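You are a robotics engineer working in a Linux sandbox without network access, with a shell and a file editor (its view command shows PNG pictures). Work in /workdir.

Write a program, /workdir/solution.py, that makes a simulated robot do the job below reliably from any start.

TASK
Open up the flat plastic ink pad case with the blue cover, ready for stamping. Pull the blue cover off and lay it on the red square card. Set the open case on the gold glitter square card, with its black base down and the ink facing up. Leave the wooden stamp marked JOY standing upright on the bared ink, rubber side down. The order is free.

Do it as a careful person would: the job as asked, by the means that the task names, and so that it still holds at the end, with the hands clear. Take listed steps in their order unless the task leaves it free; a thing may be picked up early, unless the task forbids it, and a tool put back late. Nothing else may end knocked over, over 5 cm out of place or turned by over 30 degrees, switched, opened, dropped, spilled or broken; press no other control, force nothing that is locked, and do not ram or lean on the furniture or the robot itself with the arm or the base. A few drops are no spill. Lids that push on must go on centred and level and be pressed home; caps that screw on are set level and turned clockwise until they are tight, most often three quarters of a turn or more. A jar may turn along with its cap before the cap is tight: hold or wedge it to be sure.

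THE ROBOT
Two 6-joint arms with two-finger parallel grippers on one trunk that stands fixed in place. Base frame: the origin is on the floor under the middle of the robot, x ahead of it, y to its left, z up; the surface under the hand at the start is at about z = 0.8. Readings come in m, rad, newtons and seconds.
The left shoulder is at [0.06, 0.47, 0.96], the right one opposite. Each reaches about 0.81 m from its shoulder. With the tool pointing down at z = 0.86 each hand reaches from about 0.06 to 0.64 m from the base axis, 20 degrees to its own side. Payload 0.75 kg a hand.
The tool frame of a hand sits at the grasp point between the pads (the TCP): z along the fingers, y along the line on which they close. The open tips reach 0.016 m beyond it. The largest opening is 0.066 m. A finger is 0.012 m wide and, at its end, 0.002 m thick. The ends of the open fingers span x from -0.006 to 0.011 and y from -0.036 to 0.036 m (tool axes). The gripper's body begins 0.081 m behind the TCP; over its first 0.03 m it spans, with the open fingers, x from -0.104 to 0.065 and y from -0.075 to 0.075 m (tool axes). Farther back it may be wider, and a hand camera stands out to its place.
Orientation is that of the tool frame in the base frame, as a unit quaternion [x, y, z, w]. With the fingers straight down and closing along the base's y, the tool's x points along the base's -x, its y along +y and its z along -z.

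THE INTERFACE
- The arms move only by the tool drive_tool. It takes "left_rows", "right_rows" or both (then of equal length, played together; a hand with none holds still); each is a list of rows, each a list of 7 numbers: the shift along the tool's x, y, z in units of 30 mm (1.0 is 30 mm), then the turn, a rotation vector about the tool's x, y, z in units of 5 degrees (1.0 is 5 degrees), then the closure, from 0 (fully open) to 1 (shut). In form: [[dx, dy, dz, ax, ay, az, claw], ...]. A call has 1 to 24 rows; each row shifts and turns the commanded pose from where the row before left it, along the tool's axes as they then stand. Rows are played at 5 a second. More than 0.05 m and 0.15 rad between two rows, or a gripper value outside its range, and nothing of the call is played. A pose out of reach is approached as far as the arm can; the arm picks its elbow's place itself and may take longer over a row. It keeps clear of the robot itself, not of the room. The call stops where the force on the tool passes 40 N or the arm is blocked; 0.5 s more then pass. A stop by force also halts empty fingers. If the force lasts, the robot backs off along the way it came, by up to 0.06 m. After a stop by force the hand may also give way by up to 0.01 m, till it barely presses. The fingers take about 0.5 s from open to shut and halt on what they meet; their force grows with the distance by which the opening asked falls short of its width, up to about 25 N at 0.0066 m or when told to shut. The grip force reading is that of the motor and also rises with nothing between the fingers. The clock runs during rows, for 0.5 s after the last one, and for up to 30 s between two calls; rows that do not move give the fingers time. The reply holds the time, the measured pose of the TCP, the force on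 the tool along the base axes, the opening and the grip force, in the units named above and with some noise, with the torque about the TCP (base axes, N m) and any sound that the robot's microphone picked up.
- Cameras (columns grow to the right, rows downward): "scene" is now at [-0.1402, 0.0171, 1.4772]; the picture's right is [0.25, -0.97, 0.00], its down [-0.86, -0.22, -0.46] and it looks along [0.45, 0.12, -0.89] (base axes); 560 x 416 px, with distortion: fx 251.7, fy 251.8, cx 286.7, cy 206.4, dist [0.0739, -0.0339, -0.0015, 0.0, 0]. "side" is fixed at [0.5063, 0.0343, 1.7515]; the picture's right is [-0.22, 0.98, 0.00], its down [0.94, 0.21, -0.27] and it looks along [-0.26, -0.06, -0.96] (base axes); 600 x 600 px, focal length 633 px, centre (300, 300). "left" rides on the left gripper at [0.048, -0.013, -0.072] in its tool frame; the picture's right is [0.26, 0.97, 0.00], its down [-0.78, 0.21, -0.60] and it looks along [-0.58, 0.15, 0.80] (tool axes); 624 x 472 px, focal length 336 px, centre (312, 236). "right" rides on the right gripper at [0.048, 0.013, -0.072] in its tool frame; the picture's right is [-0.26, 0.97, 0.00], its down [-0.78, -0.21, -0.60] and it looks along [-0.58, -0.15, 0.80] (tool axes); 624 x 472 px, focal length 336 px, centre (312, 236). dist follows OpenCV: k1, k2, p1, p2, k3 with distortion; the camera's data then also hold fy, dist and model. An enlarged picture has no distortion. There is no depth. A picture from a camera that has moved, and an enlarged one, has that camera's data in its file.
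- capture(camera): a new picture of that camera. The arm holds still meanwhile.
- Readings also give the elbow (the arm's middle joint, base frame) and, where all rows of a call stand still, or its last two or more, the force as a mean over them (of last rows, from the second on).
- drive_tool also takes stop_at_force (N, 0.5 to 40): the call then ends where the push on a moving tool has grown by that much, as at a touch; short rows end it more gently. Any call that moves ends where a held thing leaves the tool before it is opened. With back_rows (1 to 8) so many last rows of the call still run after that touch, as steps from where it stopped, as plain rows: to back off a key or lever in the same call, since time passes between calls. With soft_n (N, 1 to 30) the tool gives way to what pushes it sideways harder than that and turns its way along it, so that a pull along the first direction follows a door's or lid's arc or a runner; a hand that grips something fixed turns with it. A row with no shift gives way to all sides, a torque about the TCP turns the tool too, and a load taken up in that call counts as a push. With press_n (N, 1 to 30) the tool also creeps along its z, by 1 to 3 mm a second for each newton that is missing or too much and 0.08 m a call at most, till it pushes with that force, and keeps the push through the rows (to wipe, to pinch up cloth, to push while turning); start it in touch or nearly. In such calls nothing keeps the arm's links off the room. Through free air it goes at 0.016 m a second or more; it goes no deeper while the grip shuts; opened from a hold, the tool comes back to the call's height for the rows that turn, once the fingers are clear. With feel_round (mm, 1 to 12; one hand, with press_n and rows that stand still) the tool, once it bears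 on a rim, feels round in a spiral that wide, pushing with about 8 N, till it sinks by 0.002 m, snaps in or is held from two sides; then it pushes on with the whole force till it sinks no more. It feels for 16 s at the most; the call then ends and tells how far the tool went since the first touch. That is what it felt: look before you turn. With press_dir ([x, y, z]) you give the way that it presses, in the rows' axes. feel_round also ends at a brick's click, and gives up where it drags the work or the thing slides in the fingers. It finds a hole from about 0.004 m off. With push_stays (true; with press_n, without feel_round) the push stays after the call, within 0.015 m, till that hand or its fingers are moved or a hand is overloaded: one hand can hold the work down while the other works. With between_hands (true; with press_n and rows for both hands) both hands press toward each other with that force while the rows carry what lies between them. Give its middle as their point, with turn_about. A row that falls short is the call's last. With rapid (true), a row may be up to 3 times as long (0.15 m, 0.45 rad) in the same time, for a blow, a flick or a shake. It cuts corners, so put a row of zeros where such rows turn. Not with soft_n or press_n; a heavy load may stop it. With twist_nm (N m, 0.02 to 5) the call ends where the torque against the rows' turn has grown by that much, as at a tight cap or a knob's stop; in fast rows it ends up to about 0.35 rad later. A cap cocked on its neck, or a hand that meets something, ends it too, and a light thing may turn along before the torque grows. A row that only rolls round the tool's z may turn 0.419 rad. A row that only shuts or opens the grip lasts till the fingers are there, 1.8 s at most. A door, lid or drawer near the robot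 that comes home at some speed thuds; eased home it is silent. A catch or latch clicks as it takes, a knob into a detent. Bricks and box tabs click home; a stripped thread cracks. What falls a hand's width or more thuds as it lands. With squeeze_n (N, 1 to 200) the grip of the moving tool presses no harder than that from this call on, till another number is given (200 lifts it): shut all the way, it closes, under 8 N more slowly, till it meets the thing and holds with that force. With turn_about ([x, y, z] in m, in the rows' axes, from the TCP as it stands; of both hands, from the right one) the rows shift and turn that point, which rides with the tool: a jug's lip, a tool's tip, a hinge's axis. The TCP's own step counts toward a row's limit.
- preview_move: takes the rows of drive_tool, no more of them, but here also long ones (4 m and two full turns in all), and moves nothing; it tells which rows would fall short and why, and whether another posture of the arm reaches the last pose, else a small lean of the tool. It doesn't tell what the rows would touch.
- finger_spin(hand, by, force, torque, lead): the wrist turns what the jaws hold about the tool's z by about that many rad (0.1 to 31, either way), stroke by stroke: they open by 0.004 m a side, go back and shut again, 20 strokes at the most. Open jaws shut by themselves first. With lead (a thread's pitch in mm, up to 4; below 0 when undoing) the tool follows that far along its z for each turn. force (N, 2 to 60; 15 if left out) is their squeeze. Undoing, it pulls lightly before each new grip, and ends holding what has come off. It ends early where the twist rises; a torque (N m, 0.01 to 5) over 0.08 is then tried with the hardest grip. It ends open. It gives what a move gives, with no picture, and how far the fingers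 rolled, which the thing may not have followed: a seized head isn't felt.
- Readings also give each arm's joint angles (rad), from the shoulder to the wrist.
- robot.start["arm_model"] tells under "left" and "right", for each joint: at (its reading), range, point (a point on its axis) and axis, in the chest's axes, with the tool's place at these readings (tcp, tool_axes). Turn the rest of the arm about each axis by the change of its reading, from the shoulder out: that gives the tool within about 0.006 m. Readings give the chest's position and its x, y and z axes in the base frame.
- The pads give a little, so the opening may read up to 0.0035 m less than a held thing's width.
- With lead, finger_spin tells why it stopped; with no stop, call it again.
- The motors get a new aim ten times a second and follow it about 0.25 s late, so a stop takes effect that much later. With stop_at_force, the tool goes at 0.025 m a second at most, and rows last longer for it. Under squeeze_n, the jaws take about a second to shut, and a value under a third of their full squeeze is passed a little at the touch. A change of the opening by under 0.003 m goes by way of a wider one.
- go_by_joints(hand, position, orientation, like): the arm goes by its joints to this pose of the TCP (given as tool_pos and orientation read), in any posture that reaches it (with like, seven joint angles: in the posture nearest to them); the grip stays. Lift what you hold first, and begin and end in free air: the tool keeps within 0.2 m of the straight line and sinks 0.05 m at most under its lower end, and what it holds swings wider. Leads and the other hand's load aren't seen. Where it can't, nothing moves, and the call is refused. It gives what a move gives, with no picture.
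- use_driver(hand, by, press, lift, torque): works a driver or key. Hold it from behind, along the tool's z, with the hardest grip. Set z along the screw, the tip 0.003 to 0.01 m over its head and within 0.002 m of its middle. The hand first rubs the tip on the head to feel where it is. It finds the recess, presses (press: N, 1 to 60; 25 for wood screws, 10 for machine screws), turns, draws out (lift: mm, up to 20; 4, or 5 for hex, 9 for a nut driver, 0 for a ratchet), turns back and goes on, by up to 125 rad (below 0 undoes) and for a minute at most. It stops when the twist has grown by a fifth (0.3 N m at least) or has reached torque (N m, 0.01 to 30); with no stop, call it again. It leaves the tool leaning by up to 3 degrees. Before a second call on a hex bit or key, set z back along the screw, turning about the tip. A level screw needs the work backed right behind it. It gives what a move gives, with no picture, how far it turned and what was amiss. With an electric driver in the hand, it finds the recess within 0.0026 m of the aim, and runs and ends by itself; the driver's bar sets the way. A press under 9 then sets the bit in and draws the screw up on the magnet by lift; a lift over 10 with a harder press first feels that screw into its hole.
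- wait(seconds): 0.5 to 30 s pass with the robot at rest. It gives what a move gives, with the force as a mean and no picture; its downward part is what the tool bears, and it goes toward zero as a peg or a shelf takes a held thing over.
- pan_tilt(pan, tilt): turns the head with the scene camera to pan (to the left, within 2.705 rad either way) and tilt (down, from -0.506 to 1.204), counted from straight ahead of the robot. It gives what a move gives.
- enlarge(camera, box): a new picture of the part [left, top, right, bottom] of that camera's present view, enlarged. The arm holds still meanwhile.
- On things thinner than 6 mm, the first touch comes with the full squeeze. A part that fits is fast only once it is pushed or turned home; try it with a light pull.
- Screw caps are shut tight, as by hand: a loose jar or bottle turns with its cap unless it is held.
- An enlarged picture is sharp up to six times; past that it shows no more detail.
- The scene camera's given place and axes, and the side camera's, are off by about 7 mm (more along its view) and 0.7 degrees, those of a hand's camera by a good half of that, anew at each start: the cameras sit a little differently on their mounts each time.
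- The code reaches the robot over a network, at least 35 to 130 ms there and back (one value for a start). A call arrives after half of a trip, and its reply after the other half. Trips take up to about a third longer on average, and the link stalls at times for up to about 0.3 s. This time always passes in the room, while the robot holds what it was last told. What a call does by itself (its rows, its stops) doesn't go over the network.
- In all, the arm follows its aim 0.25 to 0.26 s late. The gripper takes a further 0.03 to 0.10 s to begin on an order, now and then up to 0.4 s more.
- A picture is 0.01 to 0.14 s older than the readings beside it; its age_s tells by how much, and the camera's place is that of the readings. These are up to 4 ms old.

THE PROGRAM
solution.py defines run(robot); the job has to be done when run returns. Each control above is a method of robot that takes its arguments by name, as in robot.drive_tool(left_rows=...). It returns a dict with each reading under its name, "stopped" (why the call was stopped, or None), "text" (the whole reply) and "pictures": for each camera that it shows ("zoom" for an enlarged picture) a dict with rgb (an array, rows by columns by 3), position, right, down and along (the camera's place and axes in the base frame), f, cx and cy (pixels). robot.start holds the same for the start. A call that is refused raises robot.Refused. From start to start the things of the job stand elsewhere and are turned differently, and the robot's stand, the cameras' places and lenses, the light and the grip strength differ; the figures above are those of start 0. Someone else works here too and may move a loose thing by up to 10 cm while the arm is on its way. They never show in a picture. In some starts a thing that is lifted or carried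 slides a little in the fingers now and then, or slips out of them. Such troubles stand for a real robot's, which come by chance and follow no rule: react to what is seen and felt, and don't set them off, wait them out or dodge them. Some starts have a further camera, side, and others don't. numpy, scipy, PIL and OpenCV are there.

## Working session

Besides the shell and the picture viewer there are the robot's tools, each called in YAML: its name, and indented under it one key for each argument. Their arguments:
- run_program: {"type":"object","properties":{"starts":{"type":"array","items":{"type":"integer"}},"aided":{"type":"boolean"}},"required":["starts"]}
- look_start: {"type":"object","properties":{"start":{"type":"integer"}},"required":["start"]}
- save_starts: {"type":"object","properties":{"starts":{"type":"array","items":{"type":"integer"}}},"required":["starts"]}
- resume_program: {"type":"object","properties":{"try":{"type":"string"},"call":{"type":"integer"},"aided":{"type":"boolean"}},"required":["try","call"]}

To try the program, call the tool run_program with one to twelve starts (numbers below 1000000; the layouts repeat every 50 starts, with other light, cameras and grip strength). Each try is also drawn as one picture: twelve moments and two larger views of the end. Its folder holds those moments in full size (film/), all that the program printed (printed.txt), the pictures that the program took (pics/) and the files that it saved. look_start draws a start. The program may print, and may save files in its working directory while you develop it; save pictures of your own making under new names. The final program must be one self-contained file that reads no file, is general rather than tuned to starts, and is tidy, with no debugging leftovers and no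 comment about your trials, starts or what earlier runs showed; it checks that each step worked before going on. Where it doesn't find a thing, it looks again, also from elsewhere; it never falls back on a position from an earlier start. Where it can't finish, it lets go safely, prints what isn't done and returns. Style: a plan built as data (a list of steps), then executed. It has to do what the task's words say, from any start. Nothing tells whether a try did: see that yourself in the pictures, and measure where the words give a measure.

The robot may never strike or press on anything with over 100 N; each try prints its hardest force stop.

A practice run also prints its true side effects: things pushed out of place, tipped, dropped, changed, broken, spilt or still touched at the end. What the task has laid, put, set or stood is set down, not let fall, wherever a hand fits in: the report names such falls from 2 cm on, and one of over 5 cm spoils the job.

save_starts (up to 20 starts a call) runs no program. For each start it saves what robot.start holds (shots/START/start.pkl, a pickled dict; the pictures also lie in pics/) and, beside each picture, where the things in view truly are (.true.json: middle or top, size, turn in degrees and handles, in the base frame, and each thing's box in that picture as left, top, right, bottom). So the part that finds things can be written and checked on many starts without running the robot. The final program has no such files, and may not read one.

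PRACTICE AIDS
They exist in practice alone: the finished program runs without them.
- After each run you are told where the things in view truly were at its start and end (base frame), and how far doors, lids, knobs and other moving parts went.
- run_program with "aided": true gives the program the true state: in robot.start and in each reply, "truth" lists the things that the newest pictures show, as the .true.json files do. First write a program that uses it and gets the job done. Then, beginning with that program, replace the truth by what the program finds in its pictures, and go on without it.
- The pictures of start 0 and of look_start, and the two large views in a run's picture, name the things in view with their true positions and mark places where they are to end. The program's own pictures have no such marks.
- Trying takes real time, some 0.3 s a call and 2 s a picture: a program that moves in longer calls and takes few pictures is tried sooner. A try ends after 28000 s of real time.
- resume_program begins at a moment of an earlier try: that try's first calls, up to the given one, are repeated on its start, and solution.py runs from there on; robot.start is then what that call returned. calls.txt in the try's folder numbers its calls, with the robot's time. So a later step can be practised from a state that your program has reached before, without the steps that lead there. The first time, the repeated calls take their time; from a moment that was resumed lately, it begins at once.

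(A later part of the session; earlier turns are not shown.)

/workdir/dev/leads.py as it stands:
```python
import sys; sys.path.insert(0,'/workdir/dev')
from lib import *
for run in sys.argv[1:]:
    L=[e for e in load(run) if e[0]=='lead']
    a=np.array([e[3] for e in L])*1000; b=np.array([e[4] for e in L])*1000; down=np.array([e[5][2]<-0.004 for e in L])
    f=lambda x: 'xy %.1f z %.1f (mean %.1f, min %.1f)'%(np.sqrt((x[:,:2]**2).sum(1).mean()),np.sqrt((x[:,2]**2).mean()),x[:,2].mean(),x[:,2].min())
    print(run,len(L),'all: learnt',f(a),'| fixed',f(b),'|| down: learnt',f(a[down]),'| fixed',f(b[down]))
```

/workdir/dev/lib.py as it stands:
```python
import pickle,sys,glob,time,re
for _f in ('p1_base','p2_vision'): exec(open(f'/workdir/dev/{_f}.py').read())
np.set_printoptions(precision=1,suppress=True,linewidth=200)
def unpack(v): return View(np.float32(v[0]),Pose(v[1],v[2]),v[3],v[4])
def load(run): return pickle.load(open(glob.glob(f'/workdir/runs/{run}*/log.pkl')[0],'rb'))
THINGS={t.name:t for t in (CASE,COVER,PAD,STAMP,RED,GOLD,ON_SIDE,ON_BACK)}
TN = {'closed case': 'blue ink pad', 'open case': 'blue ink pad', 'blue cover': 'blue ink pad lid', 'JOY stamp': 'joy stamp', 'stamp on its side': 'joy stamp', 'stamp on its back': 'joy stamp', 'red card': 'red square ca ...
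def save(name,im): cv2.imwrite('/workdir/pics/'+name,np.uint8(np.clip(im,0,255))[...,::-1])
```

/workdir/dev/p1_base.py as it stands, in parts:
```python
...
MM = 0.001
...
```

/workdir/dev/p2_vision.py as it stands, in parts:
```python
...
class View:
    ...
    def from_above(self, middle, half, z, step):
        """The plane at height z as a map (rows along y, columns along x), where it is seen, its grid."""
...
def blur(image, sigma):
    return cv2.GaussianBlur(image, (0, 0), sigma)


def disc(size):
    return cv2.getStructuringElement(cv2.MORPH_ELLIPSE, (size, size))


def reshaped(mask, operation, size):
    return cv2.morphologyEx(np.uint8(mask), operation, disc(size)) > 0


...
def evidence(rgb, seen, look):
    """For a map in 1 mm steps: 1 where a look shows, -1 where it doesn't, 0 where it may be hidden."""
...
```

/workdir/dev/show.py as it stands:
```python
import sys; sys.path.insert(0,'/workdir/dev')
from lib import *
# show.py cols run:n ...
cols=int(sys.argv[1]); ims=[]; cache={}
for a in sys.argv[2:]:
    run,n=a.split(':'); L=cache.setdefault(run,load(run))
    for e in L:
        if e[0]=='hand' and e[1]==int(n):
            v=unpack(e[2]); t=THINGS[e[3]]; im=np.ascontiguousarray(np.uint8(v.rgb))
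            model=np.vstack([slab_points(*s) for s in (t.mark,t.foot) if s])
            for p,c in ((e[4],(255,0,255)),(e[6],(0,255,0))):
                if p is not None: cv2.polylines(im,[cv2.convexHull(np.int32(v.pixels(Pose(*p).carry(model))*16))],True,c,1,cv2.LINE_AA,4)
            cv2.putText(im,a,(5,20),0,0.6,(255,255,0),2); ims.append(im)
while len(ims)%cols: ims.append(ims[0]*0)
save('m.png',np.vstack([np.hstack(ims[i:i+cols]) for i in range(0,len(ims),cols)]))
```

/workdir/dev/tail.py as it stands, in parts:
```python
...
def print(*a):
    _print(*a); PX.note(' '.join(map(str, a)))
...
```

View /workdir/runs/025_start16/film.png

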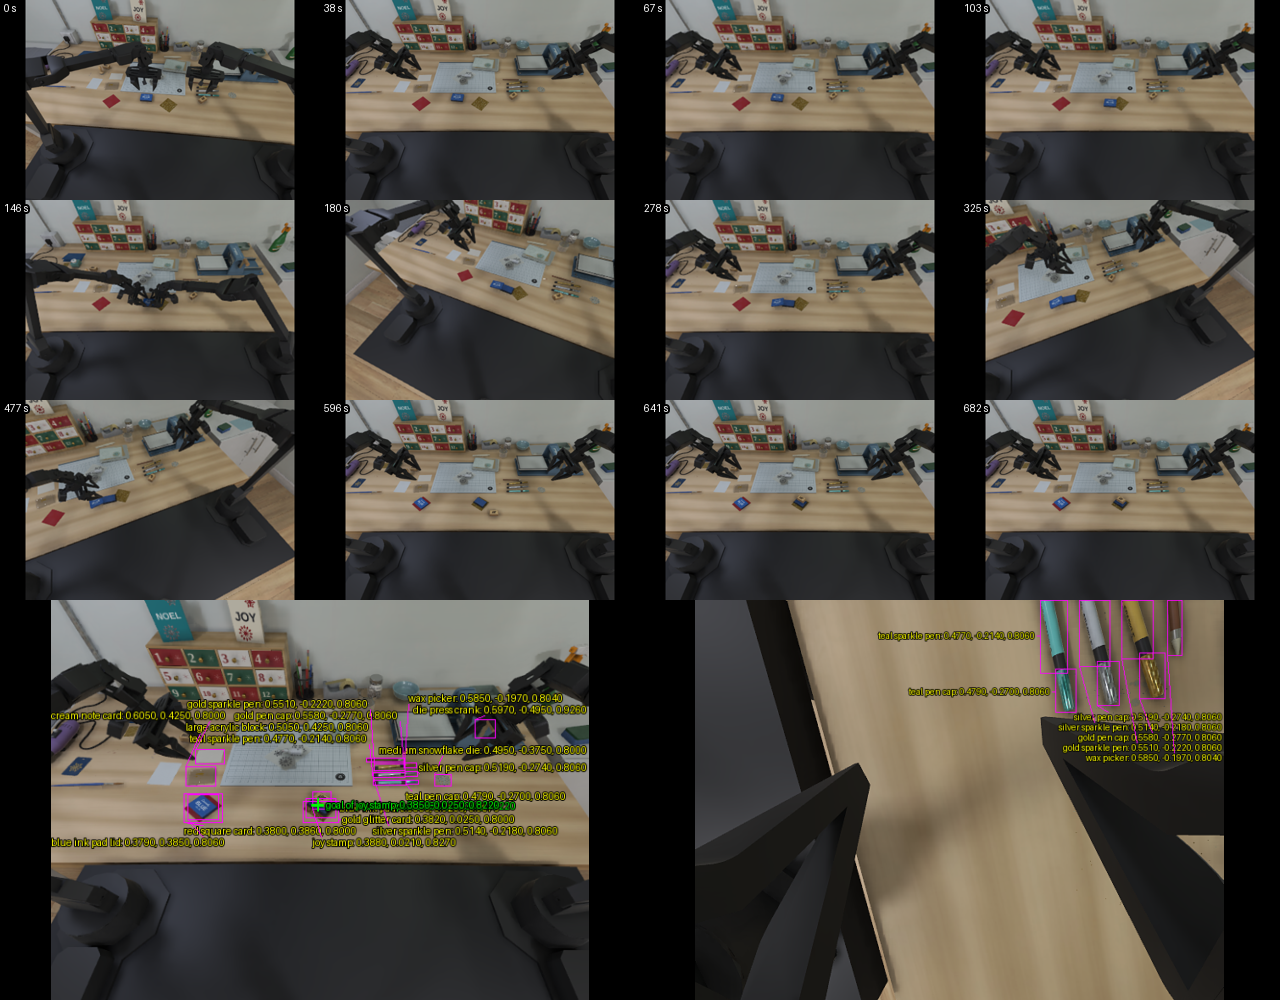

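```bash
cd /workdir; grep -E "^ *[0-9]+ " runs/025_start16/trace.txt | awk '$1>=121 && $1<=400' | grep -v "HEAD \(gold\|red\)" | grep -v "  [lr]  1 rows.*other z 10" | cut -c1-150
```

```text
125 HEAD JOY stamp [ 437.8 -191.2  800. ] yaw 128.3 tilt [-0.  0.] | true [430, -182, 813] y129 t0
125 HEAD blue cover [393.2 158.  800. ] yaw 92.5 tilt [0. 0.] | true [379, 164, 812] y-94 t11
137 HEAD JOY stamp [ 434.9 -191.7  800. ] yaw 128.4 tilt [-0.  0.] | true [430, -182, 813] y129 t0
137 HEAD blue cover [393.2 158.  800. ] yaw 92.5 tilt [0. 0.] | true [379, 164, 812] y-94 t11
138   l 13 rows -> [ 391.3   23.  1021.5] op 66.0 F [-13.9  15.3  -6.3] | other z 1040.5 op 66.0 
140   l 11 rows -> [ 390.2  329.3 1028.8] op 66.0 F [14.6 -4.2  1.1] | other z 1040.7 op 66.0 
141   l  3 rows -> [ 390.6  264.3 1028.8] op 66.0 F [-11.8   4.6  -3. ] | other z 1040.7 op 66.0 
143   l  3 rows -> [ 389.   331.4 1027. ] op 66.0 F [14.5 -2.6  0.9] | other z 1040.8 op 66.0 
144   r  5 rows -> [ 391.7 -220.3 1032.7] op 66.0 F [-10.9  -6.2  -4.3] | other z 1026.7 op 66.0 
146   r  4 rows -> [ 387.4 -331.  1029.8] op 66.0 F [14.1  2.8  0.9] | other z 1026.7 op 66.0 
147   r 15 rows -> [ 389.2   24.6 1033.3] op 66.0 F [-16.2 -19.4  -9.3] | other z 1026.9 op 66.0 
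149   r 12 rows -> [ 387.4 -324.9 1031.7] op 66.0 F [13.1  3.1  1.5] | other z 1027.1 op 66.0 
149 HEAD JOY stamp [ 434.9 -191.7  800. ] yaw 128.4 tilt [-0.  0.] | true [430, -182, 813] y129 t0
149 HEAD blue cover [395.1 161.4 800. ] yaw 87.2 tilt [-0.  0.] | true [379, 164, 812] y-94 t11
149 Step: lay the cover on the red card
150   l  9 rows -> [385.1 167.6 884.5] op 66.0 F [-9.8  8.7  2.2] | other z 1032.9 op 66.0 
151 SEE l blue cover [379.7 132.7 800. ] yaw -87.0 tilt [0. 0.] | off [ -4. -31.   0.] | true [379, 164, 812] y-94 t11
152   l  2 rows -> [379.4 139.4 884.7] op 66.0 F [-10.4   9.1   1.1] | other z 1033.0 op 66.0 
153 SEE l blue cover [380.6 128.  764.1] yaw -95.7 tilt [-0.7 -3.1] | off [  1.   -4.8 -35.9] | true [379, 164, 812] y-94 t11
154   l  7 rows -> [386.6 129.3 815.5] op 64.3 F [-15.3  19.7  19.9] | other z 1033.2 op 66.0 
155   l  2 rows -> [387.7 128.4 815.2] op 63.6 F [-8.5 16.4 29.7] | other z 1033.2 op 66.0 
156   l  2 rows -> [388.3 127.9 815.6] op 66.0 F [-7.3 14.4 25.3] | other z 1033.3 op 66.0 
160 SEE l blue cover [372.  214.1 756.8] yaw -175.7 tilt [-1.5 10. ] | off [-8.  92.7 -8.1] | true [383, 164, 812] y-89 t11
160 Trouble: the blue cover has been moved
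161   l  5 rows -> [387.6 142.6 882.1] op 66.0 F [-0.8 -1.  -9.8] | other z 1033.8 op 66.0 
162   l  8 rows -> [ 387.7  332.2 1028.5] op 66.0 F [ 1.8 -0.3 -8. ] | other z 1034.0 op 66.0 
167 HEAD JOY stamp [ 437.9 -191.2  800. ] yaw 128.2 tilt [-0.  0.] | true [430, -182, 813] y129 t0
167 HEAD blue cover [396.9 159.9 800. ] yaw 96.9 tilt [-0.  0.] | true [383, 164, 812] y-89 t11
179 HEAD JOY stamp [ 435.  -191.6  800. ] yaw 128.4 tilt [-0.  0.] | true [430, -182, 813] y129 t0
179 HEAD blue cover [396.9 159.9 800. ] yaw 96.9 tilt [-0.  0.] | true [383, 164, 812] y-89 t11
180   l 13 rows -> [ 390.3   21.7 1021.9] op 66.0 F [-15.5  15.8  -6.6] | other z 1035.3 op 66.0 
182   l 11 rows -> [ 391.5  330.  1028.6] op 66.0 F [14.5 -3.5 -0.1] | other z 1035.3 op 66.0 
183   l  3 rows -> [ 390.4  263.5 1029.1] op 66.0 F [-11.3   5.8  -2.5] | other z 1035.3 op 66.0 
185   l  3 rows -> [ 391.5  329.6 1032.5] op 66.0 F [14.9 -3.2  0.5] | other z 1035.4 op 66.0 
186   r  5 rows -> [ 390.9 -216.8 1032.3] op 66.0 F [-11.5  -5.8  -4.5] | other z 1033.2 op 66.0 
188   r  4 rows -> [ 389.1 -331.2 1029.5] op 66.0 F [13.9  2.3  1.6] | other z 1033.1 op 66.0 
189   r 15 rows -> [ 389.2   24.2 1030.2] op 66.0 F [-16.9 -20.   -9.8] | other z 1033.1 op 66.0 
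191   r 12 rows -> [ 387.9 -322.8 1032.9] op 66.0 F [14.2  2.8  2.7] | other z 1033.3 op 66.0 
191 HEAD JOY stamp [ 435.  -191.6  800. ] yaw 128.4 tilt [-0.  0.] | true [430, -182, 813] y129 t0
191 HEAD blue cover [396.9 159.9 800. ] yaw 96.9 tilt [-0.  0.] | true [383, 164, 812] y-89 t11
191 Step: lay the cover on the red card
192   l 11 rows -> [382.1 132.6 880.9] op 66.0 F [-10.1   9.2   2.7] | other z 1034.3 op 66.0 
193 SEE l blue cover [381.  119.6 762.2] yaw -94.4 tilt [-0.2 -0.2] | off [ -0.9  -0.4 -37.8] | true [383, 164, 812] y-89 t11
194   l  7 rows -> [383.1 127.7 813.7] op 66.0 F [-0.5 -1.   0.2] | other z 1034.6 op 66.0 t: 376.2
194 Trouble: stopped in row 7 (left hand): the force on the tool passed its limit at 40 N (the readings are from after the stop); the commanded pose i
195   l  5 rows -> [384.9 147.8 880.6] op 66.0 F [-1.9 -0.8 -9.3] | other z 1034.7 op 66.0 
196   l  8 rows -> [ 388.8  329.  1031.9] op 66.0 F [ 1.5 -1.2 -8.8] | other z 1034.7 op 66.0 
201 HEAD JOY stamp [ 437.8 -191.2  800. ] yaw 128.3 tilt [-0. -0.] | true [430, -182, 813] y129 t0
201 HEAD blue cover [397.  159.8 800. ] yaw 98.5 tilt [ 0. -0.] | true [383, 164, 812] y-89 t11
213 HEAD JOY stamp [ 434.9 -191.6  800. ] yaw 128.4 tilt [-0.  0.] | true [430, -182, 813] y129 t0
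213 HEAD blue cover [397.  159.8 800. ] yaw 98.5 tilt [ 0. -0.] | true [383, 164, 812] y-89 t11
214   l 13 rows -> [ 387.6   25.3 1029.8] op 66.0 F [-14.2  15.4  -7.1] | other z 1034.6 op 66.0 
216   l 11 rows -> [ 387.4  329.2 1032.1] op 66.0 F [13.6 -3.8  1.6] | other z 1034.6 op 66.0 
217   l  3 rows -> [ 391.3  262.8 1031.1] op 66.0 F [-11.6   5.4  -4.1] | other z 1034.6 op 66.0 
219   l  3 rows -> [ 389.6  328.8 1029.8] op 66.0 F [15.3 -2.9  0.9] | other z 1034.6 op 66.0 
220   r  5 rows -> [ 395.5 -215.2 1028.4] op 66.0 F [-12.   -6.4  -4.1] | other z 1029.7 op 66.0 
222   r  4 rows -> [ 393.6 -323.4 1031.4] op 66.0 F [13.4  3.6  1.2] | other z 1029.7 op 66.0 
223   r 14 rows -> [ 390.5   26.4 1023.6] op 66.0 F [-17.3 -21.   -9.7] | other z 1029.8 op 66.0 
225   r 12 rows -> [ 392.1 -326.2 1032.1] op 66.0 F [13.8  2.8  1.9] | other z 1029.9 op 66.0 
225 HEAD JOY stamp [ 434.9 -191.6  800. ] yaw 128.4 tilt [-0.  0.] | true [430, -182, 813] y129 t0
225 HEAD blue cover [397.  159.8 800. ] yaw 98.5 tilt [ 0. -0.] | true [383, 164, 812] y-89 t11
225 Step: lay the cover on the red card
226   l 10 rows -> [382.2 128.4 887.8] op 66.0 F [-8.3  8.2  1.7] | other z 1034.0 op 66.0 
227 SEE l blue cover [379.6 160.5 800. ] yaw -86.2 tilt [-1.4 16.4] | off [-1.5 41.   0. ] | true [383, 164, 812] y-89 t11
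228   l  2 rows -> [380.1 167.4 884.5] op 66.0 F [12.3 -8.9 -6.2] | other z 1034.1 op 66.0 
229 SEE l blue cover [381.3 160.  802.9] yaw -86.1 tilt [-1.1 12.7] | off [ 1.7 -0.5  2.9] | true [383, 164, 812] y-89 t11
230   l  5 rows -> [379.8 172.4 838.2] op 66.0 F [ 0.9 -0.5  5. ] | other z 1034.2 op 66.0 
232 SEE l blue cover [377.9 160.4 803.9] yaw -86.6 tilt [-1.  13.4] | off [-3.4  0.4  1. ] | true [383, 164, 812] y-89 t11
236 SEE l blue cover [377.7 160.9 804.1] yaw -86.7 tilt [-1.3 14. ] | off [-0.3  0.5  0.3] | true [383, 164, 812] y-89 t11
237   l  3 rows -> [377.3 174.7 818.3] op 51.3 F [2.5 0.3 4. ] | other z 1034.5 op 66.0 
238   l  4 rows -> [379.5 173.6 858.6] op 51.3 F [ -0.5  -0.1 -10.7] | other z 1034.5 op 66.0 
239 SEE l blue cover [378.7 159.9 845.4] yaw -86.4 tilt [ 0.8 13.7] | off [-1.3  0.1  0.9] | true [383, 162, 854] y-89 t11
240   l 14 rows -> [336.6 295.6 855.8] op 51.3 F [12.7 -4.7 -7.3] | other z 1034.7 op 66.0 
241 SEE l red card [373.2 388.7 794.4] yaw -126.6 tilt [-0.  0.] | off [ 0.5 48.  -9.8] | true [380, 386, 800] y-130 t0
242   l  3 rows -> [342.3 342.  856.1] op 51.3 F [12.4 -3.4 -8. ] | other z 1034.8 op 66.0 
243 SEE l red card [374.8 386.4 796.3] yaw -126.1 tilt [-0.  0.] | off [ 1.6 -2.2 -7.9] | true [380, 386, 800] y-130 t0
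244   l  4 rows -> [382.2 393.  853.8] op 51.3 F [-12.5  -0.5   2.1] | other z 1034.9 op 66.0 
245 SEE l blue cover [376.1 384.9 833.9] yaw -126.3 tilt [-1.9  0.9] | off [ 0.9 -0.5 -3.8] | true [379, 385, 842] y-129 t3
246   l  2 rows -> [381.8 393.7 832.7] op 51.3 F [-12.4   1.6   3.4] | other z 1034.9 op 66.0 
258   l  3 rows -> [382.1 392.9 817.8] op 66.0 F [-6.4 -0.4 -0.1] | other z 1035.5 op 66.0 
259   l  5 rows -> [393.4 412.  885.8] op 66.0 F [ 0.1 -0.9 -9. ] | other z 1035.6 op 66.0 
260   l  7 rows -> [ 388.9  333.1 1030.5] op 66.0 F [ 1.2  0.5 -6.2] | other z 1035.6 op 66.0 
265 HEAD JOY stamp [ 438.  -191.2  800. ] yaw 128.3 tilt [-0.  0.] | true [430, -182, 813] y129 t0
265 HEAD open case [388.6  89.7 800. ] yaw 83.4 tilt [-0.  0.] | true [380, 96, 807] y-97 t0
265 HEAD blue cover [388.7 380.5 800. ] yaw 50.1 tilt [0. 0.] | true [379, 385, 806] y-130 t0
265 Step: set the open case on the gold card
266   l 12 rows -> [373.1  96.8 885.5] op 66.0 F [-10.1   9.5   2.2] | other z 1035.9 op 66.0 
267 SEE l open case [378.7  93.6 796.5] yaw -93.6 tilt [-0.9  2.1] | off [ 5.8  3.8 -3.5] | true [380, 96, 807] y-97 t0
268   l  5 rows -> [378.9 107.1 835.1] op 66.0 F [ 3.  -2.5  4.7] | other z 1036.0 op 66.0 
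270 SEE l open case [376.2  96.5 797.2] yaw -96.8 tilt [-0.1  1.1] | off [-1.2 -0.1  0.8] | true [380, 96, 807] y-97 t0
271   l  2 rows -> [377.1 106.8 813.8] op 66.0 F [1.6 1.5 9.8] | other z 1036.0 op 66.0 
275 SEE l open case [375.9  96.6 796.9] yaw -96.8 tilt [ 0.2 -0. ] | off [-0.2 -0.6 -0.1] | true [380, 96, 807] y-97 t0
276   l  3 rows -> [378.2 106.5 813.6] op 51.0 F [-0.7 -0.2  1. ] | other z 1036.1 op 66.0 
277   l  4 rows -> [378.6 108.  847.7] op 51.0 F [ 0.4 -0.5 -9.6] | other z 1036.1 op 66.0 
278 SEE l open case [376.3  98.2 831.3] yaw -97.4 tilt [-0.1 -0.5] | off [-0.1 -0.   0.5] | true [379, 98, 841] y-97 t0
279   l  8 rows -> [342.  -23.8 845.3] op 51.0 F [-13.5  16.4   1.2] | other z 1036.1 op 66.0 
280 SEE l gold card [381.3  29.1 796.9] yaw -126.0 tilt [0. 0.] | off [ 8. 10.  0.] | true [381, 26, 800] y-37 t0
282 SEE l gold card [381.3  29.1 796.9] yaw -126.0 tilt [0. 0.] | off [0. 0. 0.] | true [381, 26, 800] y-37 t0
283   l  4 rows -> [386.7  36.4 841.1] op 51.0 F [ 15.1 -15.3  -6.9] | other z 1036.2 op 66.0 
284 SEE l open case [379.2  28.7 824.5] yaw -126.0 tilt [ 1.  -0.8] | off [-0.4 -0.3 -0.4] | true [381, 27, 835] y-126 t1
285   l  2 rows -> [388.5  37.4 819. ] op 51.0 F [ 2.3 -2.1  5.3] | other z 1036.2 op 66.0 
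292   l  3 rows -> [390.8  34.8 816.5] op 66.0 F [-2.4  2.3 -1.1] | other z 1036.3 op 66.0 
293   l  5 rows -> [405.1  52.7 884.6] op 66.0 F [-0.9 -0.9 -8.2] | other z 1036.3 op 66.0 
294   l 11 rows -> [ 386.   330.2 1033. ] op 66.0 F [13.1 -3.  -0.1] | other z 1036.4 op 66.0 
299 HEAD JOY stamp [ 438.  -191.2  800. ] yaw 128.3 tilt [-0.  0.] | true [430, -182, 813] y129 t0
299 HEAD open case [395.   18.4 800. ] yaw 54.1 tilt [-0.  0.] | true [386, 25, 807] y-126 t0
299 HEAD blue cover [388.7 380.5 800. ] yaw 50.1 tilt [0. 0.] | true [379, 385, 806] y-130 t0
299 Step: stand the JOY stamp on the ink
300   r  9 rows -> [ 428.9 -189.7  886.7] op 66.0 F [-13.8  -8.9  -0.8] | other z 1034.0 op 66.0 
301 SEE r JOY stamp [ 425.1 -185.4  796.5] yaw 128.9 tilt [ 3.8 -1.6] | off [-1.6 -1.1 -3.5] | true [430, -182, 813] y129 t0
302   r  4 rows -> [ 435.  -191.6  850.5] op 47.9 F [-13.   -7.4   2.1] | other z 1034.2 op 66.0 
305 SEE r JOY stamp [ 429.4 -187.2  796. ] yaw 128.4 tilt [0.3 1.3] | off [-1.7  0.8 -0.4] | true [430, -182, 813] y129 t0
306   r  3 rows -> [ 432.5 -190.7  823. ] op 47.9 F [-5.7 -4.9  3.8] | other z 1034.4 op 66.0 
308 SEE r JOY stamp [ 428.7 -187.1  796.5] yaw 128.6 tilt [0.2 0.8] | off [-1.  -1.1  0.4] | true [430, -182, 813] y129 t0
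309   r  3 rows -> [ 433.1 -190.3  819.1] op 29.2 F [-4.2 -2.4  3.5] | other z 1034.6 op 66.0 
310   r  3 rows -> [ 431.3 -190.5  844.5] op 29.2 F [-2.2 -1.  -9.8] | other z 1034.7 op 66.0 
311 SEE r JOY stamp [ 425.8 -187.8  821.8] yaw 127.8 tilt [2.  1.8] | off [-0.7 -0.6 -0.1] | true [428, -182, 839] y128 t2
312   r 11 rows -> [303.5 -66.9 848. ] op 29.2 F [11.4 12.9 -5. ] | other z 1034.9 op 66.0 
313 SEE r JOY stamp [301.9 -60.6 820.8] yaw 90.4 tilt [ 0.9 -2.9] | off [-0.1  0.8 -4.5] | true [302, -56, 840] y91 t3
314   r  2 rows -> [301.3 -67.  829.7] op 29.2 F [ -7.3 -12.6   1.6] | other z 1035.0 op 66.0 
322   r  3 rows -> [304.3 -65.  820.6] op 48.3 F [-0.7 -2.  -2.6] | other z 1035.7 op 66.0 
323   r  5 rows -> [302.7 -77.2 891.7] op 48.3 F [-2.4 -0.6 -8.7] | other z 1035.8 op 66.0 
324   r 11 rows -> [ 387.5 -327.8 1028.6] op 66.0 F [-12.9  -2.2  -6.3] | other z 1035.8 op 66.0 
329 HEAD JOY stamp [308.8 -61.2 800. ] yaw 89.3 tilt [-0.  0.] | true [302, -54, 813] y90 t0
329 HEAD open case [395.   18.4 800. ] yaw 54.1 tilt [-0.  0.] | true [386, 25, 807] y-126 t0
329 HEAD blue cover [388.7 380.5 800. ] yaw 50.1 tilt [0. 0.] | true [379, 385, 806] y-130 t0
329 Step: stand the JOY stamp on the ink
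330   l 17 rows -> [303.1 -50.  885.8] op 66.0 F [-7.3 13.6  2.2] | other z 1029.6 op 66.0 
331 SEE l JOY stamp [300.8 -52.6 797.2] yaw -89.7 tilt [ 1.  -1.1] | off [-1.   5.4 -2.8] | true [302, -54, 813] y90 t0
332   l  4 rows -> [302.7 -44.3 848.5] op 47.9 F [-0.1 -0.8  5.4] | other z 1029.6 op 66.0 
334 SEE l JOY stamp [300.5 -53.6 797.8] yaw -90.8 tilt [ 0.7 -0.9] | off [-1.8  0.7  0.6] | true [302, -54, 813] y90 t0
335   l  2 rows -> [302.2 -43.9 822.8] op 47.9 F [ 2.1 -3.1  6.3] | other z 1029.5 op 66.0 
337 SEE l JOY stamp [300.2 -53.7 798.3] yaw -90.9 tilt [-0.5 -0. ] | off [-0.9  0.7  0.3] | true [302, -54, 813] y90 t0
338   l  3 rows -> [302.1 -44.8 819. ] op 29.2 F [-0.9  1.8  5.6] | other z 1029.5 op 66.0 
339   l  3 rows -> [302.5 -43.6 844.5] op 29.2 F [ 0.8 -0.5 -9. ] | other z 1029.4 op 66.0 
340 SEE l JOY stamp [300.1 -52.1 823.9] yaw -91.0 tilt [ 1.7 -0.8] | off [-0.3  0.   0.2] | true [302, -53, 839] y90 t2
341   l 10 rows -> [354.  -27.1 849.1] op 29.2 F [-15.2  17.1   1. ] | other z 1029.4 op 66.0 
342 SEE l open case [387.4  25.5 796.2] yaw -126.4 tilt [-0.  0.] | off [-0.6  3.9 -2.1] | true [386, 25, 807] y-126 t0
343   l  4 rows -> [392.1  31.7 845.7] op 29.2 F [ 11.3 -11.7  -7.7] | other z 1029.3 op 66.0 
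344 SEE l JOY stamp [385.3  25.1 821.4] yaw -127.1 tilt [-0.6 -0.6] | off [ 0.  -0.5 -3.8] | true [386, 24, 838] y54 t2
356   l  3 rows -> [399.2  28.5 837.4] op 48.3 F [-3.4  2.4 -2.2] | other z 1029.3 op 66.0 
357   l  5 rows -> [409.3  44.7 906.7] op 48.3 F [-0.6 -2.6 -8.3] | other z 1029.2 op 66.0 
358   l 11 rows -> [ 390.4  328.9 1037.4] op 66.0 F [13.9 -3.5  1.3] | other z 1029.2 op 66.0 
363 HEAD JOY stamp [402.7  12.  813.5] yaw 51.7 tilt [-0.  0.] | true [394, 19, 827] y54 t0
363 HEAD open case [395.2  17.3 800. ] yaw 54.0 tilt [ 0. -0.] | true [386, 24, 807] y-126 t0
363 HEAD blue cover [388.7 380.5 800. ] yaw 50.1 tilt [0. 0.] | true [379, 385, 806] y-130 t0
363 Step: stand the JOY stamp on the ink
364   l 14 rows -> [402.3  27.6 896.6] op 66.0 F [-19.3  15.5  -1.3] | other z 1028.8 op 66.0 
365 SEE l JOY stamp [395.4  19.6 809.9] yaw -127.0 tilt [-0.6 -0.9] | off [-0.8  0.6 -3.6] | true [394, 19, 827] y54 t0
366   l  3 rows -> [399.   26.1 860.9] op 47.9 F [ 3.2 -1.2  5.6] | other z 1028.8 op 66.0 
368 SEE l JOY stamp [393.6  19.5 810.3] yaw -128.3 tilt [-0.6 -0.4] | off [-0.7  1.1  0.2] | true [394, 19, 827] y54 t0
369   l  2 rows -> [397.1  25.3 836.4] op 47.9 F [ 2.9 -2.2  5.1] | other z 1028.5 op 66.0 
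371 SEE l JOY stamp [392.9  20.4 810.6] yaw -128.5 tilt [-0.5 -0. ] | off [-0.2  1.2  0.2] | true [394, 19, 827] y54 t0
372   l  3 rows -> [396.4  25.4 830.3] op 29.2 F [-17.4  15.1   2.3] | other z 1028.5 op 66.0 
373   l  2 rows -> [397.5  26.1 844.1] op 29.2 F [-0.5  1.5 -8.9] | other z 1028.4 op 66.0 
374 SEE l JOY stamp [392.5  22.6 825. ] yaw -129.3 tilt [ 1.  -2.2] | off [-1.4  1.5  0.6] | true [394, 21, 841] y53 t3
375   l  4 rows -> [353.5 -25.7 844.4] op 29.2 F [ 18.  -18.8  -5.3] | other z 1028.4 op 66.0 
376 SEE l open case [384.7  24.5 794.4] yaw -128.9 tilt [-0.  0.] | off [-4.   0.2 -2.7] | true [384, 26, 807] y-127 t0
377   l  4 rows -> [388.6  28.4 845.8] op 29.2 F [ 15.2 -16.   -7. ] | other z 1028.4 op 66.0 
378 SEE l JOY stamp [383.7  24.8 826.5] yaw -128.7 tilt [ 0.5 -0.4] | off [-0.1  0.5 -0.3] | true [385, 23, 843] y54 t1
387   l  3 rows -> [390.7  27.1 829.6] op 48.3 F [-7.6  6.7 -0.8] | other z 1028.3 op 66.0 
388   l  5 rows -> [404.7  45.  900.2] op 48.3 F [-0.5 -0.2 -8.4] | other z 1028.2 op 66.0 
389   l 11 rows -> [ 388.6  329.6 1034.2] op 66.0 F [13.  -3.7  1.5] | other z 1028.2 op 66.0 
394 HEAD JOY stamp [395.7  14.2 813.5] yaw 51.8 tilt [-0.  0.] | true [388, 21, 827] y54 t0
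394 HEAD open case [393.5  18.2 800. ] yaw 52.4 tilt [ 0. -0.] | true [385, 25, 807] y-127 t0
394 HEAD blue cover [388.6 380.5 800. ] yaw 50.1 tilt [0. 0.] | true [379, 385, 806] y-130 t0
394 All done.
394 RESULT blue ink pad lid [-1. -1.  6.] yaw 0 tilt 0
394 RESULT blue ink pad [3. 0. 7.] yaw 0 tilt 0
394 RESULT joy stamp [ 3. -4. 20.] yaw 1 tilt 0
```

```bash
cd /workdir; python3 dev/show.py 3 025_start16:151 025_start16:153 025_start16:160 025_start16:193 025_start16:227 025_start16:232; grep -E "^ *[0-9]+ " runs/025_start16/trace.txt | awk '$1>=343 && $1<=357' | cut -c1-120; grep -E "^ *[0-9]+ " runs/025_start65/trace.txt | grep -n -A22 "SEE . gold card" | cut -c1-130 | tail -26; python3 dev/leads.py 025_start16 025_start17 025_start18 025_start19 025_start58 025_start65
```

```text
343   l  4 rows -> [392.1  31.7 845.7] op 29.2 F [ 11.3 -11.7  -7.7] | other z 1029.3 op 66.0 
344 SEE l JOY stamp [385.3  25.1 821.4] yaw -127.1 tilt [-0.6 -0.6] | off [ 0.  -0.5 -3.8] | true [386, 24, 838] y54 t2
345   l  1 rows -> [393.7  31.6 843.3] op 29.2 F [-14.   13.2   3. ] | other z 1029.3 op 66.0 
346   l  1 rows -> [394.8  31.1 841.5] op 29.2 F [-12.9   9.7   3.6] | other z 1029.3 op 66.0 
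347   l  1 rows -> [394.9  31.3 838.6] op 29.2 F [-12.7  12.3   3. ] | other z 1029.2 op 66.0 
348   l  1 rows -> [396.8  30.8 838.8] op 29.2 F [ 0.9 -2.3  4. ] | other z 1029.2 op 66.0 
349   l  1 rows -> [397.7  31.4 837.3] op 29.2 F [-0.8  0.2  4.3] | other z 1029.2 op 66.0 
350   l  1 rows -> [397.9  31.2 835.2] op 29.2 F [1.  0.4 6.2] | other z 1029.2 op 66.0 
351   l  1 rows -> [397.5  30.4 834.2] op 29.2 F [ 7.1 -5.5  8.6] | other z 1029.1 op 66.0 
352   l  1 rows -> [397.5  30.2 834.1] op 29.2 F [ 4.4 -2.4  9.6] | other z 1029.1 op 66.0 
353   l  1 rows -> [397.8  30.  834. ] op 29.2 F [ 3.  -0.6 11. ] | other z 1029.1 op 66.0 
354   l  1 rows -> [398.3  29.3 834.8] op 29.2 F [-9.1  8.3 -2.3] | other z 1029.1 op 66.0 
355   l  1 rows -> [399.   28.3 837.3] op 29.2 F [-10.6   9.6  -2. ] | other z 1029.3 op 66.0 
356   l  3 rows -> [399.2  28.5 837.4] op 48.3 F [-3.4  2.4 -2.2] | other z 1029.3 op 66.0 
357   l  5 rows -> [409.3  44.7 906.7] op 48.3 F [-0.6 -2.6 -8.3] | other z 1029.2 op 66.0 
111:113 SEE r gold card [350.4 -45.9 786.7] yaw 103.0 tilt [0. 0.] | off [-1. -3.  0.] | true [357, -46, 800] y103 t0
112-114   r  4 rows -> [354.  -54.  839.9] op 51.1 F [13.1 14.  -6.1] | other z 1028.7 op 65.9 
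113-115 SEE r open case [351.3 -45.3 822.8] yaw 102.4 tilt [-0.  -0.1] | off [-0.3 -0.4  0.4] | true [360, -47, 842] y-79 t2
114-116   r  3 rows -> [354.3 -55.7 812.6] op 51.1 F [2.7 2.9 5.6] | other z 1028.6 op 65.9 
115-117   r  1 rows -> [354.3 -55.7 810.2] op 51.1 F [3.  3.1 5.2] | other z 1028.6 op 65.9 
116-118   r  1 rows -> [354.2 -55.7 807.7] op 51.1 F [ 0.3 -0.9  6.6] | other z 1028.6 op 65.9 
117-119   r  1 rows -> [354.7 -54.4 807.4] op 51.1 F [ 1.5 -1.6  9.1] | other z 1028.5 op 65.9 
118-120   r  1 rows -> [354.9 -54.  807.3] op 51.1 F [-0.7 -3.1 11.5] | other z 1028.5 op 65.9 
119-121   r  1 rows -> [354.7 -54.2 807.1] op 51.1 F [-1.8 -2.5 -2.5] | other z 1028.5 op 65.9 
120-122   r  1 rows -> [355.1 -54.  807.3] op 51.1 F [ 3.4  3.4 -2.2] | other z 1028.5 op 65.9 
121-123   r  3 rows -> [355.4 -54.9 807.3] op 65.9 F [-4.8 -3.7 -2.5] | other z 1028.4 op 65.9 
122-124   r  5 rows -> [360.  -75.8 878.8] op 65.9 F [-1.5  0.2 -8.8] | other z 1028.4 op 65.9 
123-125   r 10 rows -> [ 389.4 -328.5 1035.6] op 65.9 F [ 0.5  0.6 -9.4] | other z 1028.3 op 65.9 
124-130 HEAD JOY stamp [ 382.7 -203.6  800. ] yaw 8.4 tilt [0. 0.] | true [387, -207, 813] y9 t0
125-130 HEAD open case [357.7 -45.4 800. ] yaw 100.7 tilt [ 0. -0.] | true [361, -48, 807] y-80 t0
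126-130 HEAD blue cover [373.2 210.1 800. ] yaw 128.4 tilt [0. 0.] | true [376, 210, 806] y-52 t0
127-130 HEAD red card [369.6 210.6 800. ] yaw 38.0 tilt [ 0. -0.] | true [374, 210, 800] y-142 t0
128-130 HEAD gold card [350. -45. 800.] yaw 12.0 tilt [0. 0.] | true [354, -47, 800] y103 t0
129-130 Step: stand the JOY stamp on the ink
130-131   r 24 rows -> [ 381.  -269.8  966.6] op 65.9 F [-14.5  -9.2  -2.3] | other z 1027.8 op 65.9 
131-132   r 24 rows -> [ 370.9 -213.2  893.9] op 65.9 F [ 7.7 13.3 -4.6] | other z 1027.7 op 65.9 
132-133   r  3 rows -> [ 370.1 -206.6  885.6] op 65.9 F [ 7.5 12.1 -4. ] | other z 1027.7 op 65.9 
133-134 SEE r JOY stamp [ 391.7 -196.   800.4] yaw 9.9 tilt [ 0.  -1.6] | off [12.2  7.3  0.4] | true [387, -207, 813] y9 t0
025_start16 103 all: learnt xy 2.5 z 3.2 (mean -0.1, min -8.5) | fixed xy 2.2 z 3.0 (mean 0.6, min -6.3) || down: learnt xy 2.0 z 3.2 (mean 0.6, min -6.1) | fixed xy 2.4 z 3.4 (mean 0.8, min -6.1)
025_start17 41 all: learnt xy 2.5 z 4.3 (mean -0.5, min -14.7) | fixed xy 2.8 z 4.6 (mean -2.2, min -13.1) || down: learnt xy 2.7 z 2.8 (mean -0.0, min -7.0) | fixed xy 3.4 z 4.3 (mean -2.6, min -7.5)
025_start18 34 all: learnt xy 1.7 z 2.9 (mean -0.3, min -8.1) | fixed xy 1.4 z 2.2 (mean -0.2, min -6.1) || down: learnt xy 1.7 z 2.0 (mean -0.0, min -4.1) | fixed xy 1.2 z 1.3 (mean -0.5, min -2.6)
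025_start19 34 all: learnt xy 1.9 z 2.7 (mean -0.3, min -8.9) | fixed xy 1.8 z 2.3 (mean -0.3, min -6.0) || down: learnt xy 1.7 z 2.4 (mean -0.4, min -3.7) | fixed xy 1.8 z 2.0 (mean 0.1, min -3.1)
025_start58 47 all: learnt xy 1.9 z 2.2 (mean 0.1, min -6.9) | fixed xy 1.6 z 2.0 (mean 0.8, min -4.9) || down: learnt xy 2.2 z 2.1 (mean 0.6, min -2.8) | fixed xy 1.8 z 2.0 (mean 0.8, min -3.1)
025_start65 40 all: learnt xy 2.0 z 3.3 (mean -0.1, min -10.1) | fixed xy 2.4 z 3.5 (mean -0.2, min -9.8) || down: learnt xy 1.9 z 2.2 (mean 0.0, min -4.5) | fixed xy 2.7 z 2.2 (mean -0.9, min -4.5)
```

View /workdir/pics/m.png

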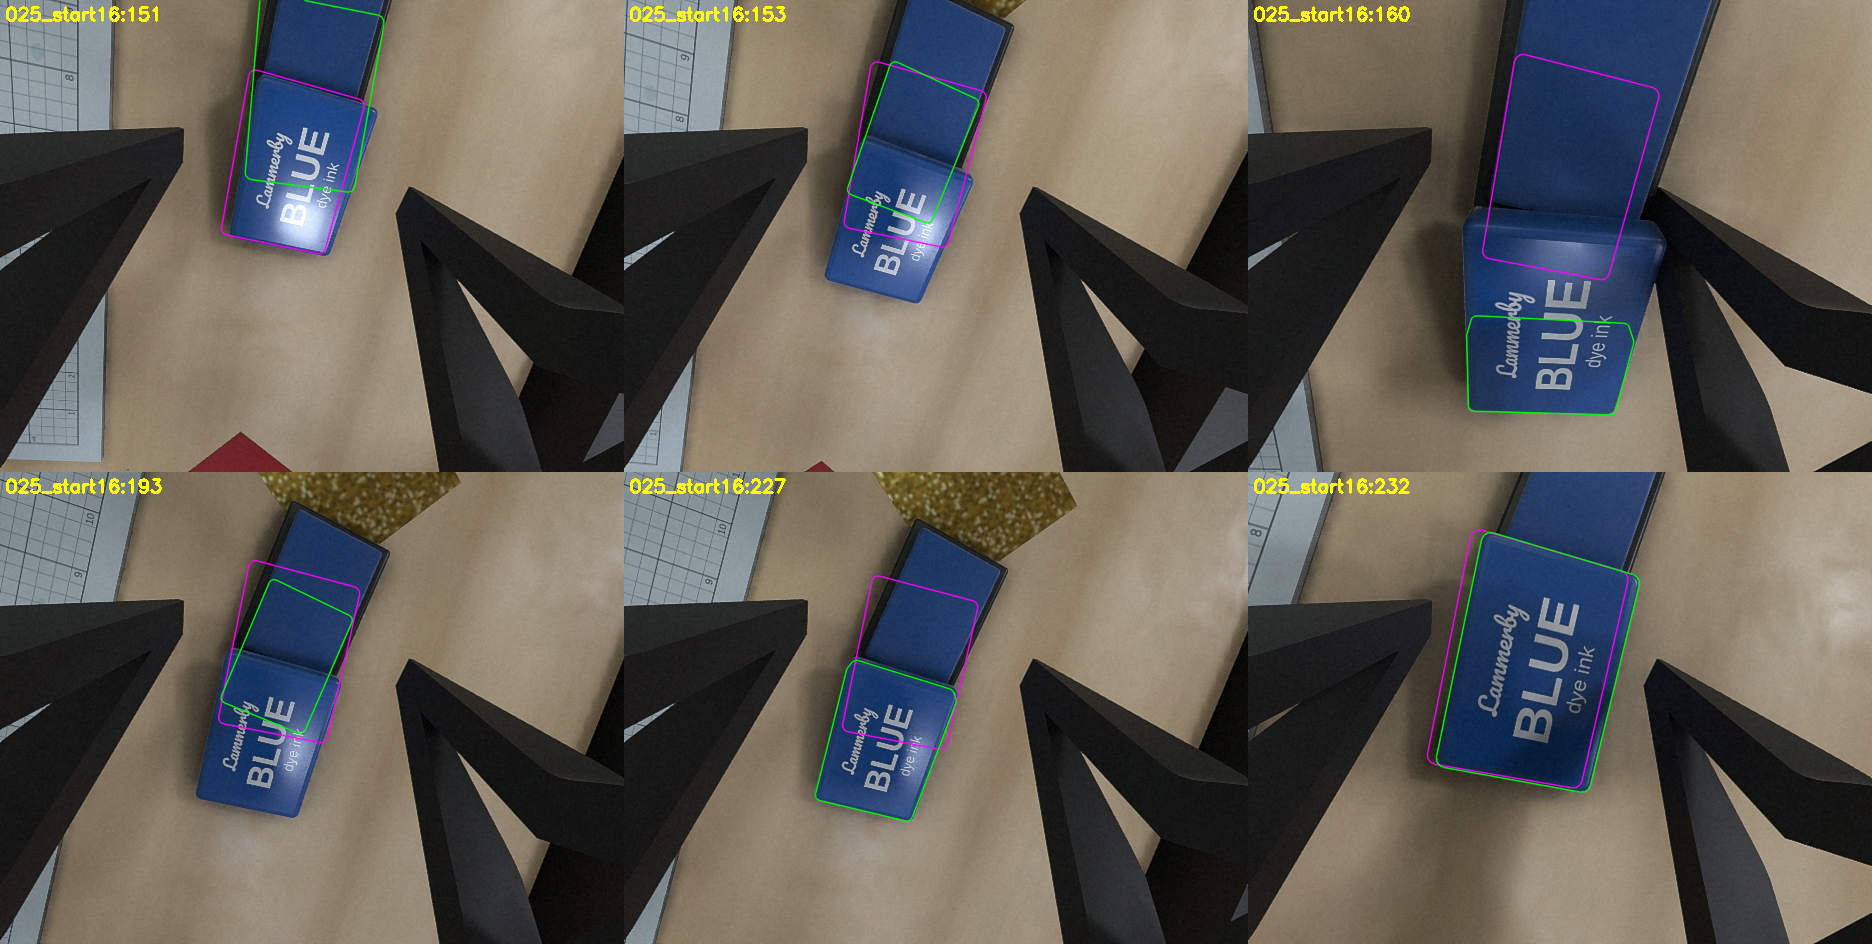

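```bash
cd /workdir; cat > dev/leads2.py <<'E'
import sys; sys.path.insert(0,'/workdir/dev')
from lib import *
np.set_printoptions(precision=0)
for run in sys.argv[1:]:
    L=[e for e in load(run) if e[0]=='lead']
    for side in ('left','right'):
        S=[e for e in L if e[2]==side]
        A=np.array([e[6] for e in S])*1000
        print(run,side,len(S),'median',np.median(A,0)[0],np.median(A,0)[1],'sd',A.std(0)[0],A.std(0)[1])
E
python3 dev/leads2.py 025_start16 025_start17 025_start18 025_start19 025_start58 025_start65
python3 - <<'E'
import sys; sys.path.insert(0,'/workdir/dev')
from lib import *
np.set_printoptions(precision=0)
for e in load('025_start16'):
    if e[0]=='lead' and (70<e[1]<121 or 328<e[1]): print(e[1],e[2],e[6][0]*1000,e[6][1]*1000,'err',e[3]*1000,'raw',e[4]*1000)
E
```

```text
025_start16 left 78 median [ -2. -20. -10.  -2.  -6.  -3.] [ 5. 15.  6.  3.  5.  3.] sd [3. 5. 5. 7. 4. 6.] [2. 4. 3. 9. 2. 5.]
025_start16 right 25 median [  2. -20.  -7.  -3.  -4.  -3.] [ 4.  7.  5. 12.  4.  4.] sd [4. 6. 8. 8. 3. 7.] [3. 7. 5. 5. 3. 4.]
025_start17 left 18 median [ -1. -25. -17.  -8.  -4.  -3.] [ 0. 17.  6.  5.  4. 10.] sd [2. 2. 5. 3. 3. 2.] [1. 4. 2. 3. 1. 5.]
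025_start17 right 23 median [ -3. -27.  -7.   8.  -9. -15.] [ 5.  3. 12. 20.  6. -7.] sd [3. 5. 2. 5. 3. 5.] [0. 3. 4. 7. 3. 5.]
025_start18 left 20 median [ -1. -26.  -8.  -8. -11.  -1.] [ 4. 10. 13. -4. -0.  8.] sd [2. 4. 1. 5. 2. 4.] [1. 1. 3. 4. 3. 2.]
025_start18 right 14 median [ -1. -24.  -7.  -4.  -8.  -2.] [ 3. 10. 11.  6.  1.  5.] sd [1. 2. 3. 3. 3. 2.] [0. 2. 2. 3. 2. 2.]
025_start19 left 20 median [ -1. -24. -12. -15.  -7.   7.] [ 3. 14.  5. -5.  5. 11.] sd [1. 3. 3. 6. 2. 6.] [1. 2. 2. 7. 3. 4.]
025_start19 right 14 median [ -1. -25.  -9.  -3.  -9.  -3.] [ 3. 10. 10.  5.  2.  5.] sd [1. 4. 2. 2. 4. 2.] [1. 1. 3. 3. 1. 1.]
025_start58 left 19 median [ -1. -23. -10. -12.  -8.   5.] [ 3. 14.  8. -1.  3.  6.] sd [2. 1. 2. 5. 1. 5.] [1. 1. 1. 3. 2. 2.]
025_start58 right 28 median [  1. -25.  -8.  -7.  -8.   2.] [ 3. 12.  9.  0.  3.  4.] sd [3. 2. 2. 9. 3. 5.] [1. 1. 1. 9. 3. 4.]
025_start65 left 18 median [ -2. -19.  -7. -14.  -8.  -3.] [ 2. 12.  7.  2.  3.  7.] sd [2. 4. 2. 6. 2. 5.] [1. 1. 1. 4. 2. 5.]
025_start65 right 22 median [ -2. -27. -11.   4.  -7.  -7.] [ 5. 11.  8. 11.  4.  3.] sd [1. 4. 2. 4. 4. 3.] [1. 2. 2. 3. 1. 4.]
75 left [  7. -13. -16. -16.  -7.   1.] [ 5. 14.  8.  6.  2.  7.] err [0. 2. 9.] raw [-2.  4.  7.]
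77 left [  7. -13. -20. -16. -10.   1.] [ 9. 22.  8. -1.  2.  7.] err [-4.  0. -1.] raw [-2.  1.  5.]
78 right [  2. -22.  -7.  -3.  -8.  -3.] [ 3. 11.  5. -3.  4. 10.] err [-1. -2. -6.] raw [-1. -2. -6.]
80 right [  2. -22.  -7.   7.  -8.  -3.] [ 2.  7.  5. -3.  1.  2.] err [-0.  1. -2.] raw [ 1. -2. -5.]
82 right [  2. -22.  -7.   7. -10. -11.] [2. 4. 5. 8. 1. 2.] err [-1.  1.  3.] raw [ 1. -3. -3.]
89 left [  5. -12. -20. -16. -10.   3.] [ 9. 22.  4. -1. -1.  7.] err [ 1. -0.  4.] raw [-2.  3.  6.]
90 left [  5. -12. -21. -16. -11.  10.] [10. 26.  4. -9. -1.  7.] err [ 1. -2.  3.] raw [-1.  1.  7.]
112 left [  5. -12. -21. -18.  -9.  10.] [ 9. 29.  4. -9. -1. 13.] err [ 2. -1. -3.] raw [0. 1. 1.]
113 left [  3. -17. -17. -13.  -9.  10.] [ 9. 29.  4. -9.  4. 10.] err [-1. -0.  0.] raw [-3.  0.  1.]
119 right [ -0. -22.  -7.   7. -13. -12.] [ 2.  5.  5. 15.  1.  2.] err [-1.  3. -2.] raw [ 0.  0. -1.]
120 right [ -1. -26.  -7.   1. -13. -12.] [ 2.  5.  7. 15.  2.  3.] err [-2.  1.  4.] raw [-2. -0.  4.]
330 left [ -0. -20. -12.  -2.  -8. -12.] [ 6. 14.  7. 15.  5.  7.] err [ 1. -1.  1.] raw [2. 1. 1.]
332 left [ -0. -20.  -9.   5.  -8. -12.] [ 5. 14.  7. 15.  5. -1.] err [ 0.  1. -1.] raw [ 2.  3. -1.]
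335 left [ -0. -20.  -9.   5.  -7. -12.] [ 5. 13.  7. 18.  5. -1.] err [ 1.  1. -1.] raw [ 2.  3. -1.]
339 left [ -0. -20.  -9.   5.  -6. -11.] [ 5. 13.  7. 20.  5. -1.] err [ 0.  1. -6.] raw [ 3.  2. -3.]
341 left [ -0. -26.  -6.  11.  -6. -11.] [ 5. 13.  7. 20.  2. -5.] err [-2. -2.  0.] raw [0. 0. 0.]
343 left [ -3. -26.  -9.  11.  -6. -11.] [ 5. 14.  7. 20.  6. -5.] err [-2.  0. -3.] raw [-0.  2. -4.]
357 left [ -3. -28.  -9.  11.  -6.  -8.] [ 5. 14.  4. 20.  7. -5.] err [-2. -2.  1.] raw [-0. -0. -2.]
358 left [ -4. -30.  -5.   7.  -6.  -8.] [ 5. 14.  4. 20.  4. -6.] err [ 0. -1.  7.] raw [-0.  0.  4.]
364 left [ -3. -24.  -5.   1.  -6.  -8.] [ 5. 14.  8. 20.  2. -1.] err [ 0.  1. -1.] raw [2. 2. 1.]
366 left [ -3. -24. -10.   1.  -6.  -8.] [ 5. 16.  8. 20.  5.  1.] err [-1.  0. -2.] raw [0. 2. 0.]
369 left [ -3. -24. -10.   1.  -5.  -4.] [ 4. 15.  6. 20.  5.  1.] err [-2. -1.  0.] raw [-0.  2.  1.]
373 left [ -3. -24. -10.   1.  -4.  -2.] [ 4. 16.  3. 20.  5.  1.] err [ 1.  1. -5.] raw [ 1.  1. -4.]
375 left [ -3. -28.  -9.   3.  -4.  -2.] [ 4. 16.  3. 20.  8.  0.] err [-1. -2. -2.] raw [-0.  2. -6.]
377 left [ -3. -33.  -9.   3.  -7.  -2.] [ 3. 16.  8. 16.  8. -0.] err [-1. -0. -0.] raw [-0.  1. -4.]
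388 left [ -4. -35.  -9.   3.  -7.  -8.] [ 3. 16. 11. 16.  4. -0.] err [ 1. -0.  3.] raw [ 0.  1. -3.]
389 left [ -4. -31. -11.   3.  -7.  -8.] [ 3. 16. 11. 16.  8.  1.] err [-1. -0.  4.] raw [0. 0. 3.]
```

```bash
cd /workdir; cat > dev/t_merge.py <<'E'
import sys; sys.path.insert(0,'/workdir/dev')
from lib import *
ims=[]
def panel(v,mid,z):
    rgb,seen,grid=v.from_above(mid,(0.06,0.11),z,MM)
    r,g,b=np.moveaxis(blur(rgb,0.8),2,0)
    blue = reshaped((b - r > 0.22 * (b + r + 20)) & (b - g > 0.1 * (b + g + 20)), cv2.MORPH_CLOSE, 13)
    strokes = reshaped(blue, cv2.MORPH_ERODE, 5) & (cv2.morphologyEx(r, cv2.MORPH_TOPHAT, disc(9)) > 0.3 * b)
    n,p=cv2.connectedComponents(np.uint8(blue&seen)); print(np.bincount(p.ravel())[1:],strokes.sum())
    m=np.dstack([strokes*255,strokes*255,blue*255])
    e=[np.dstack([(evidence(rgb,seen,l)+1)*127]*3) for l in ('cover','ink')]
    ims.append(np.vstack([rgb,m]+e))
for e in load('025_start16'):
    if e[0]=='hand' and e[1] in (13,76,79,151,153,160,193,227,232): panel(unpack(e[2]),(0.38,0.135),0.806)
    if e[0]=='head' and e[1] in (74,125,149):
        for v,m,h in e[2]:
            if abs(m[0]-0.39)<0.01 and abs(m[1]-0.03)<0.01: panel(unpack(v),(0.39,0.13),0.806)
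save('m.png',np.hstack(ims))
E
python3 dev/t_merge.py
```

```text
[3982] 584
[4327] 419
[4099] 571
[3828] 542
[7050] 349
[7050] 349
[6583] 379
[6280] 472
[4756] 231
[6148] 282
[6376] 375
[6531] 409
[6760] 469
[6237] 602
```

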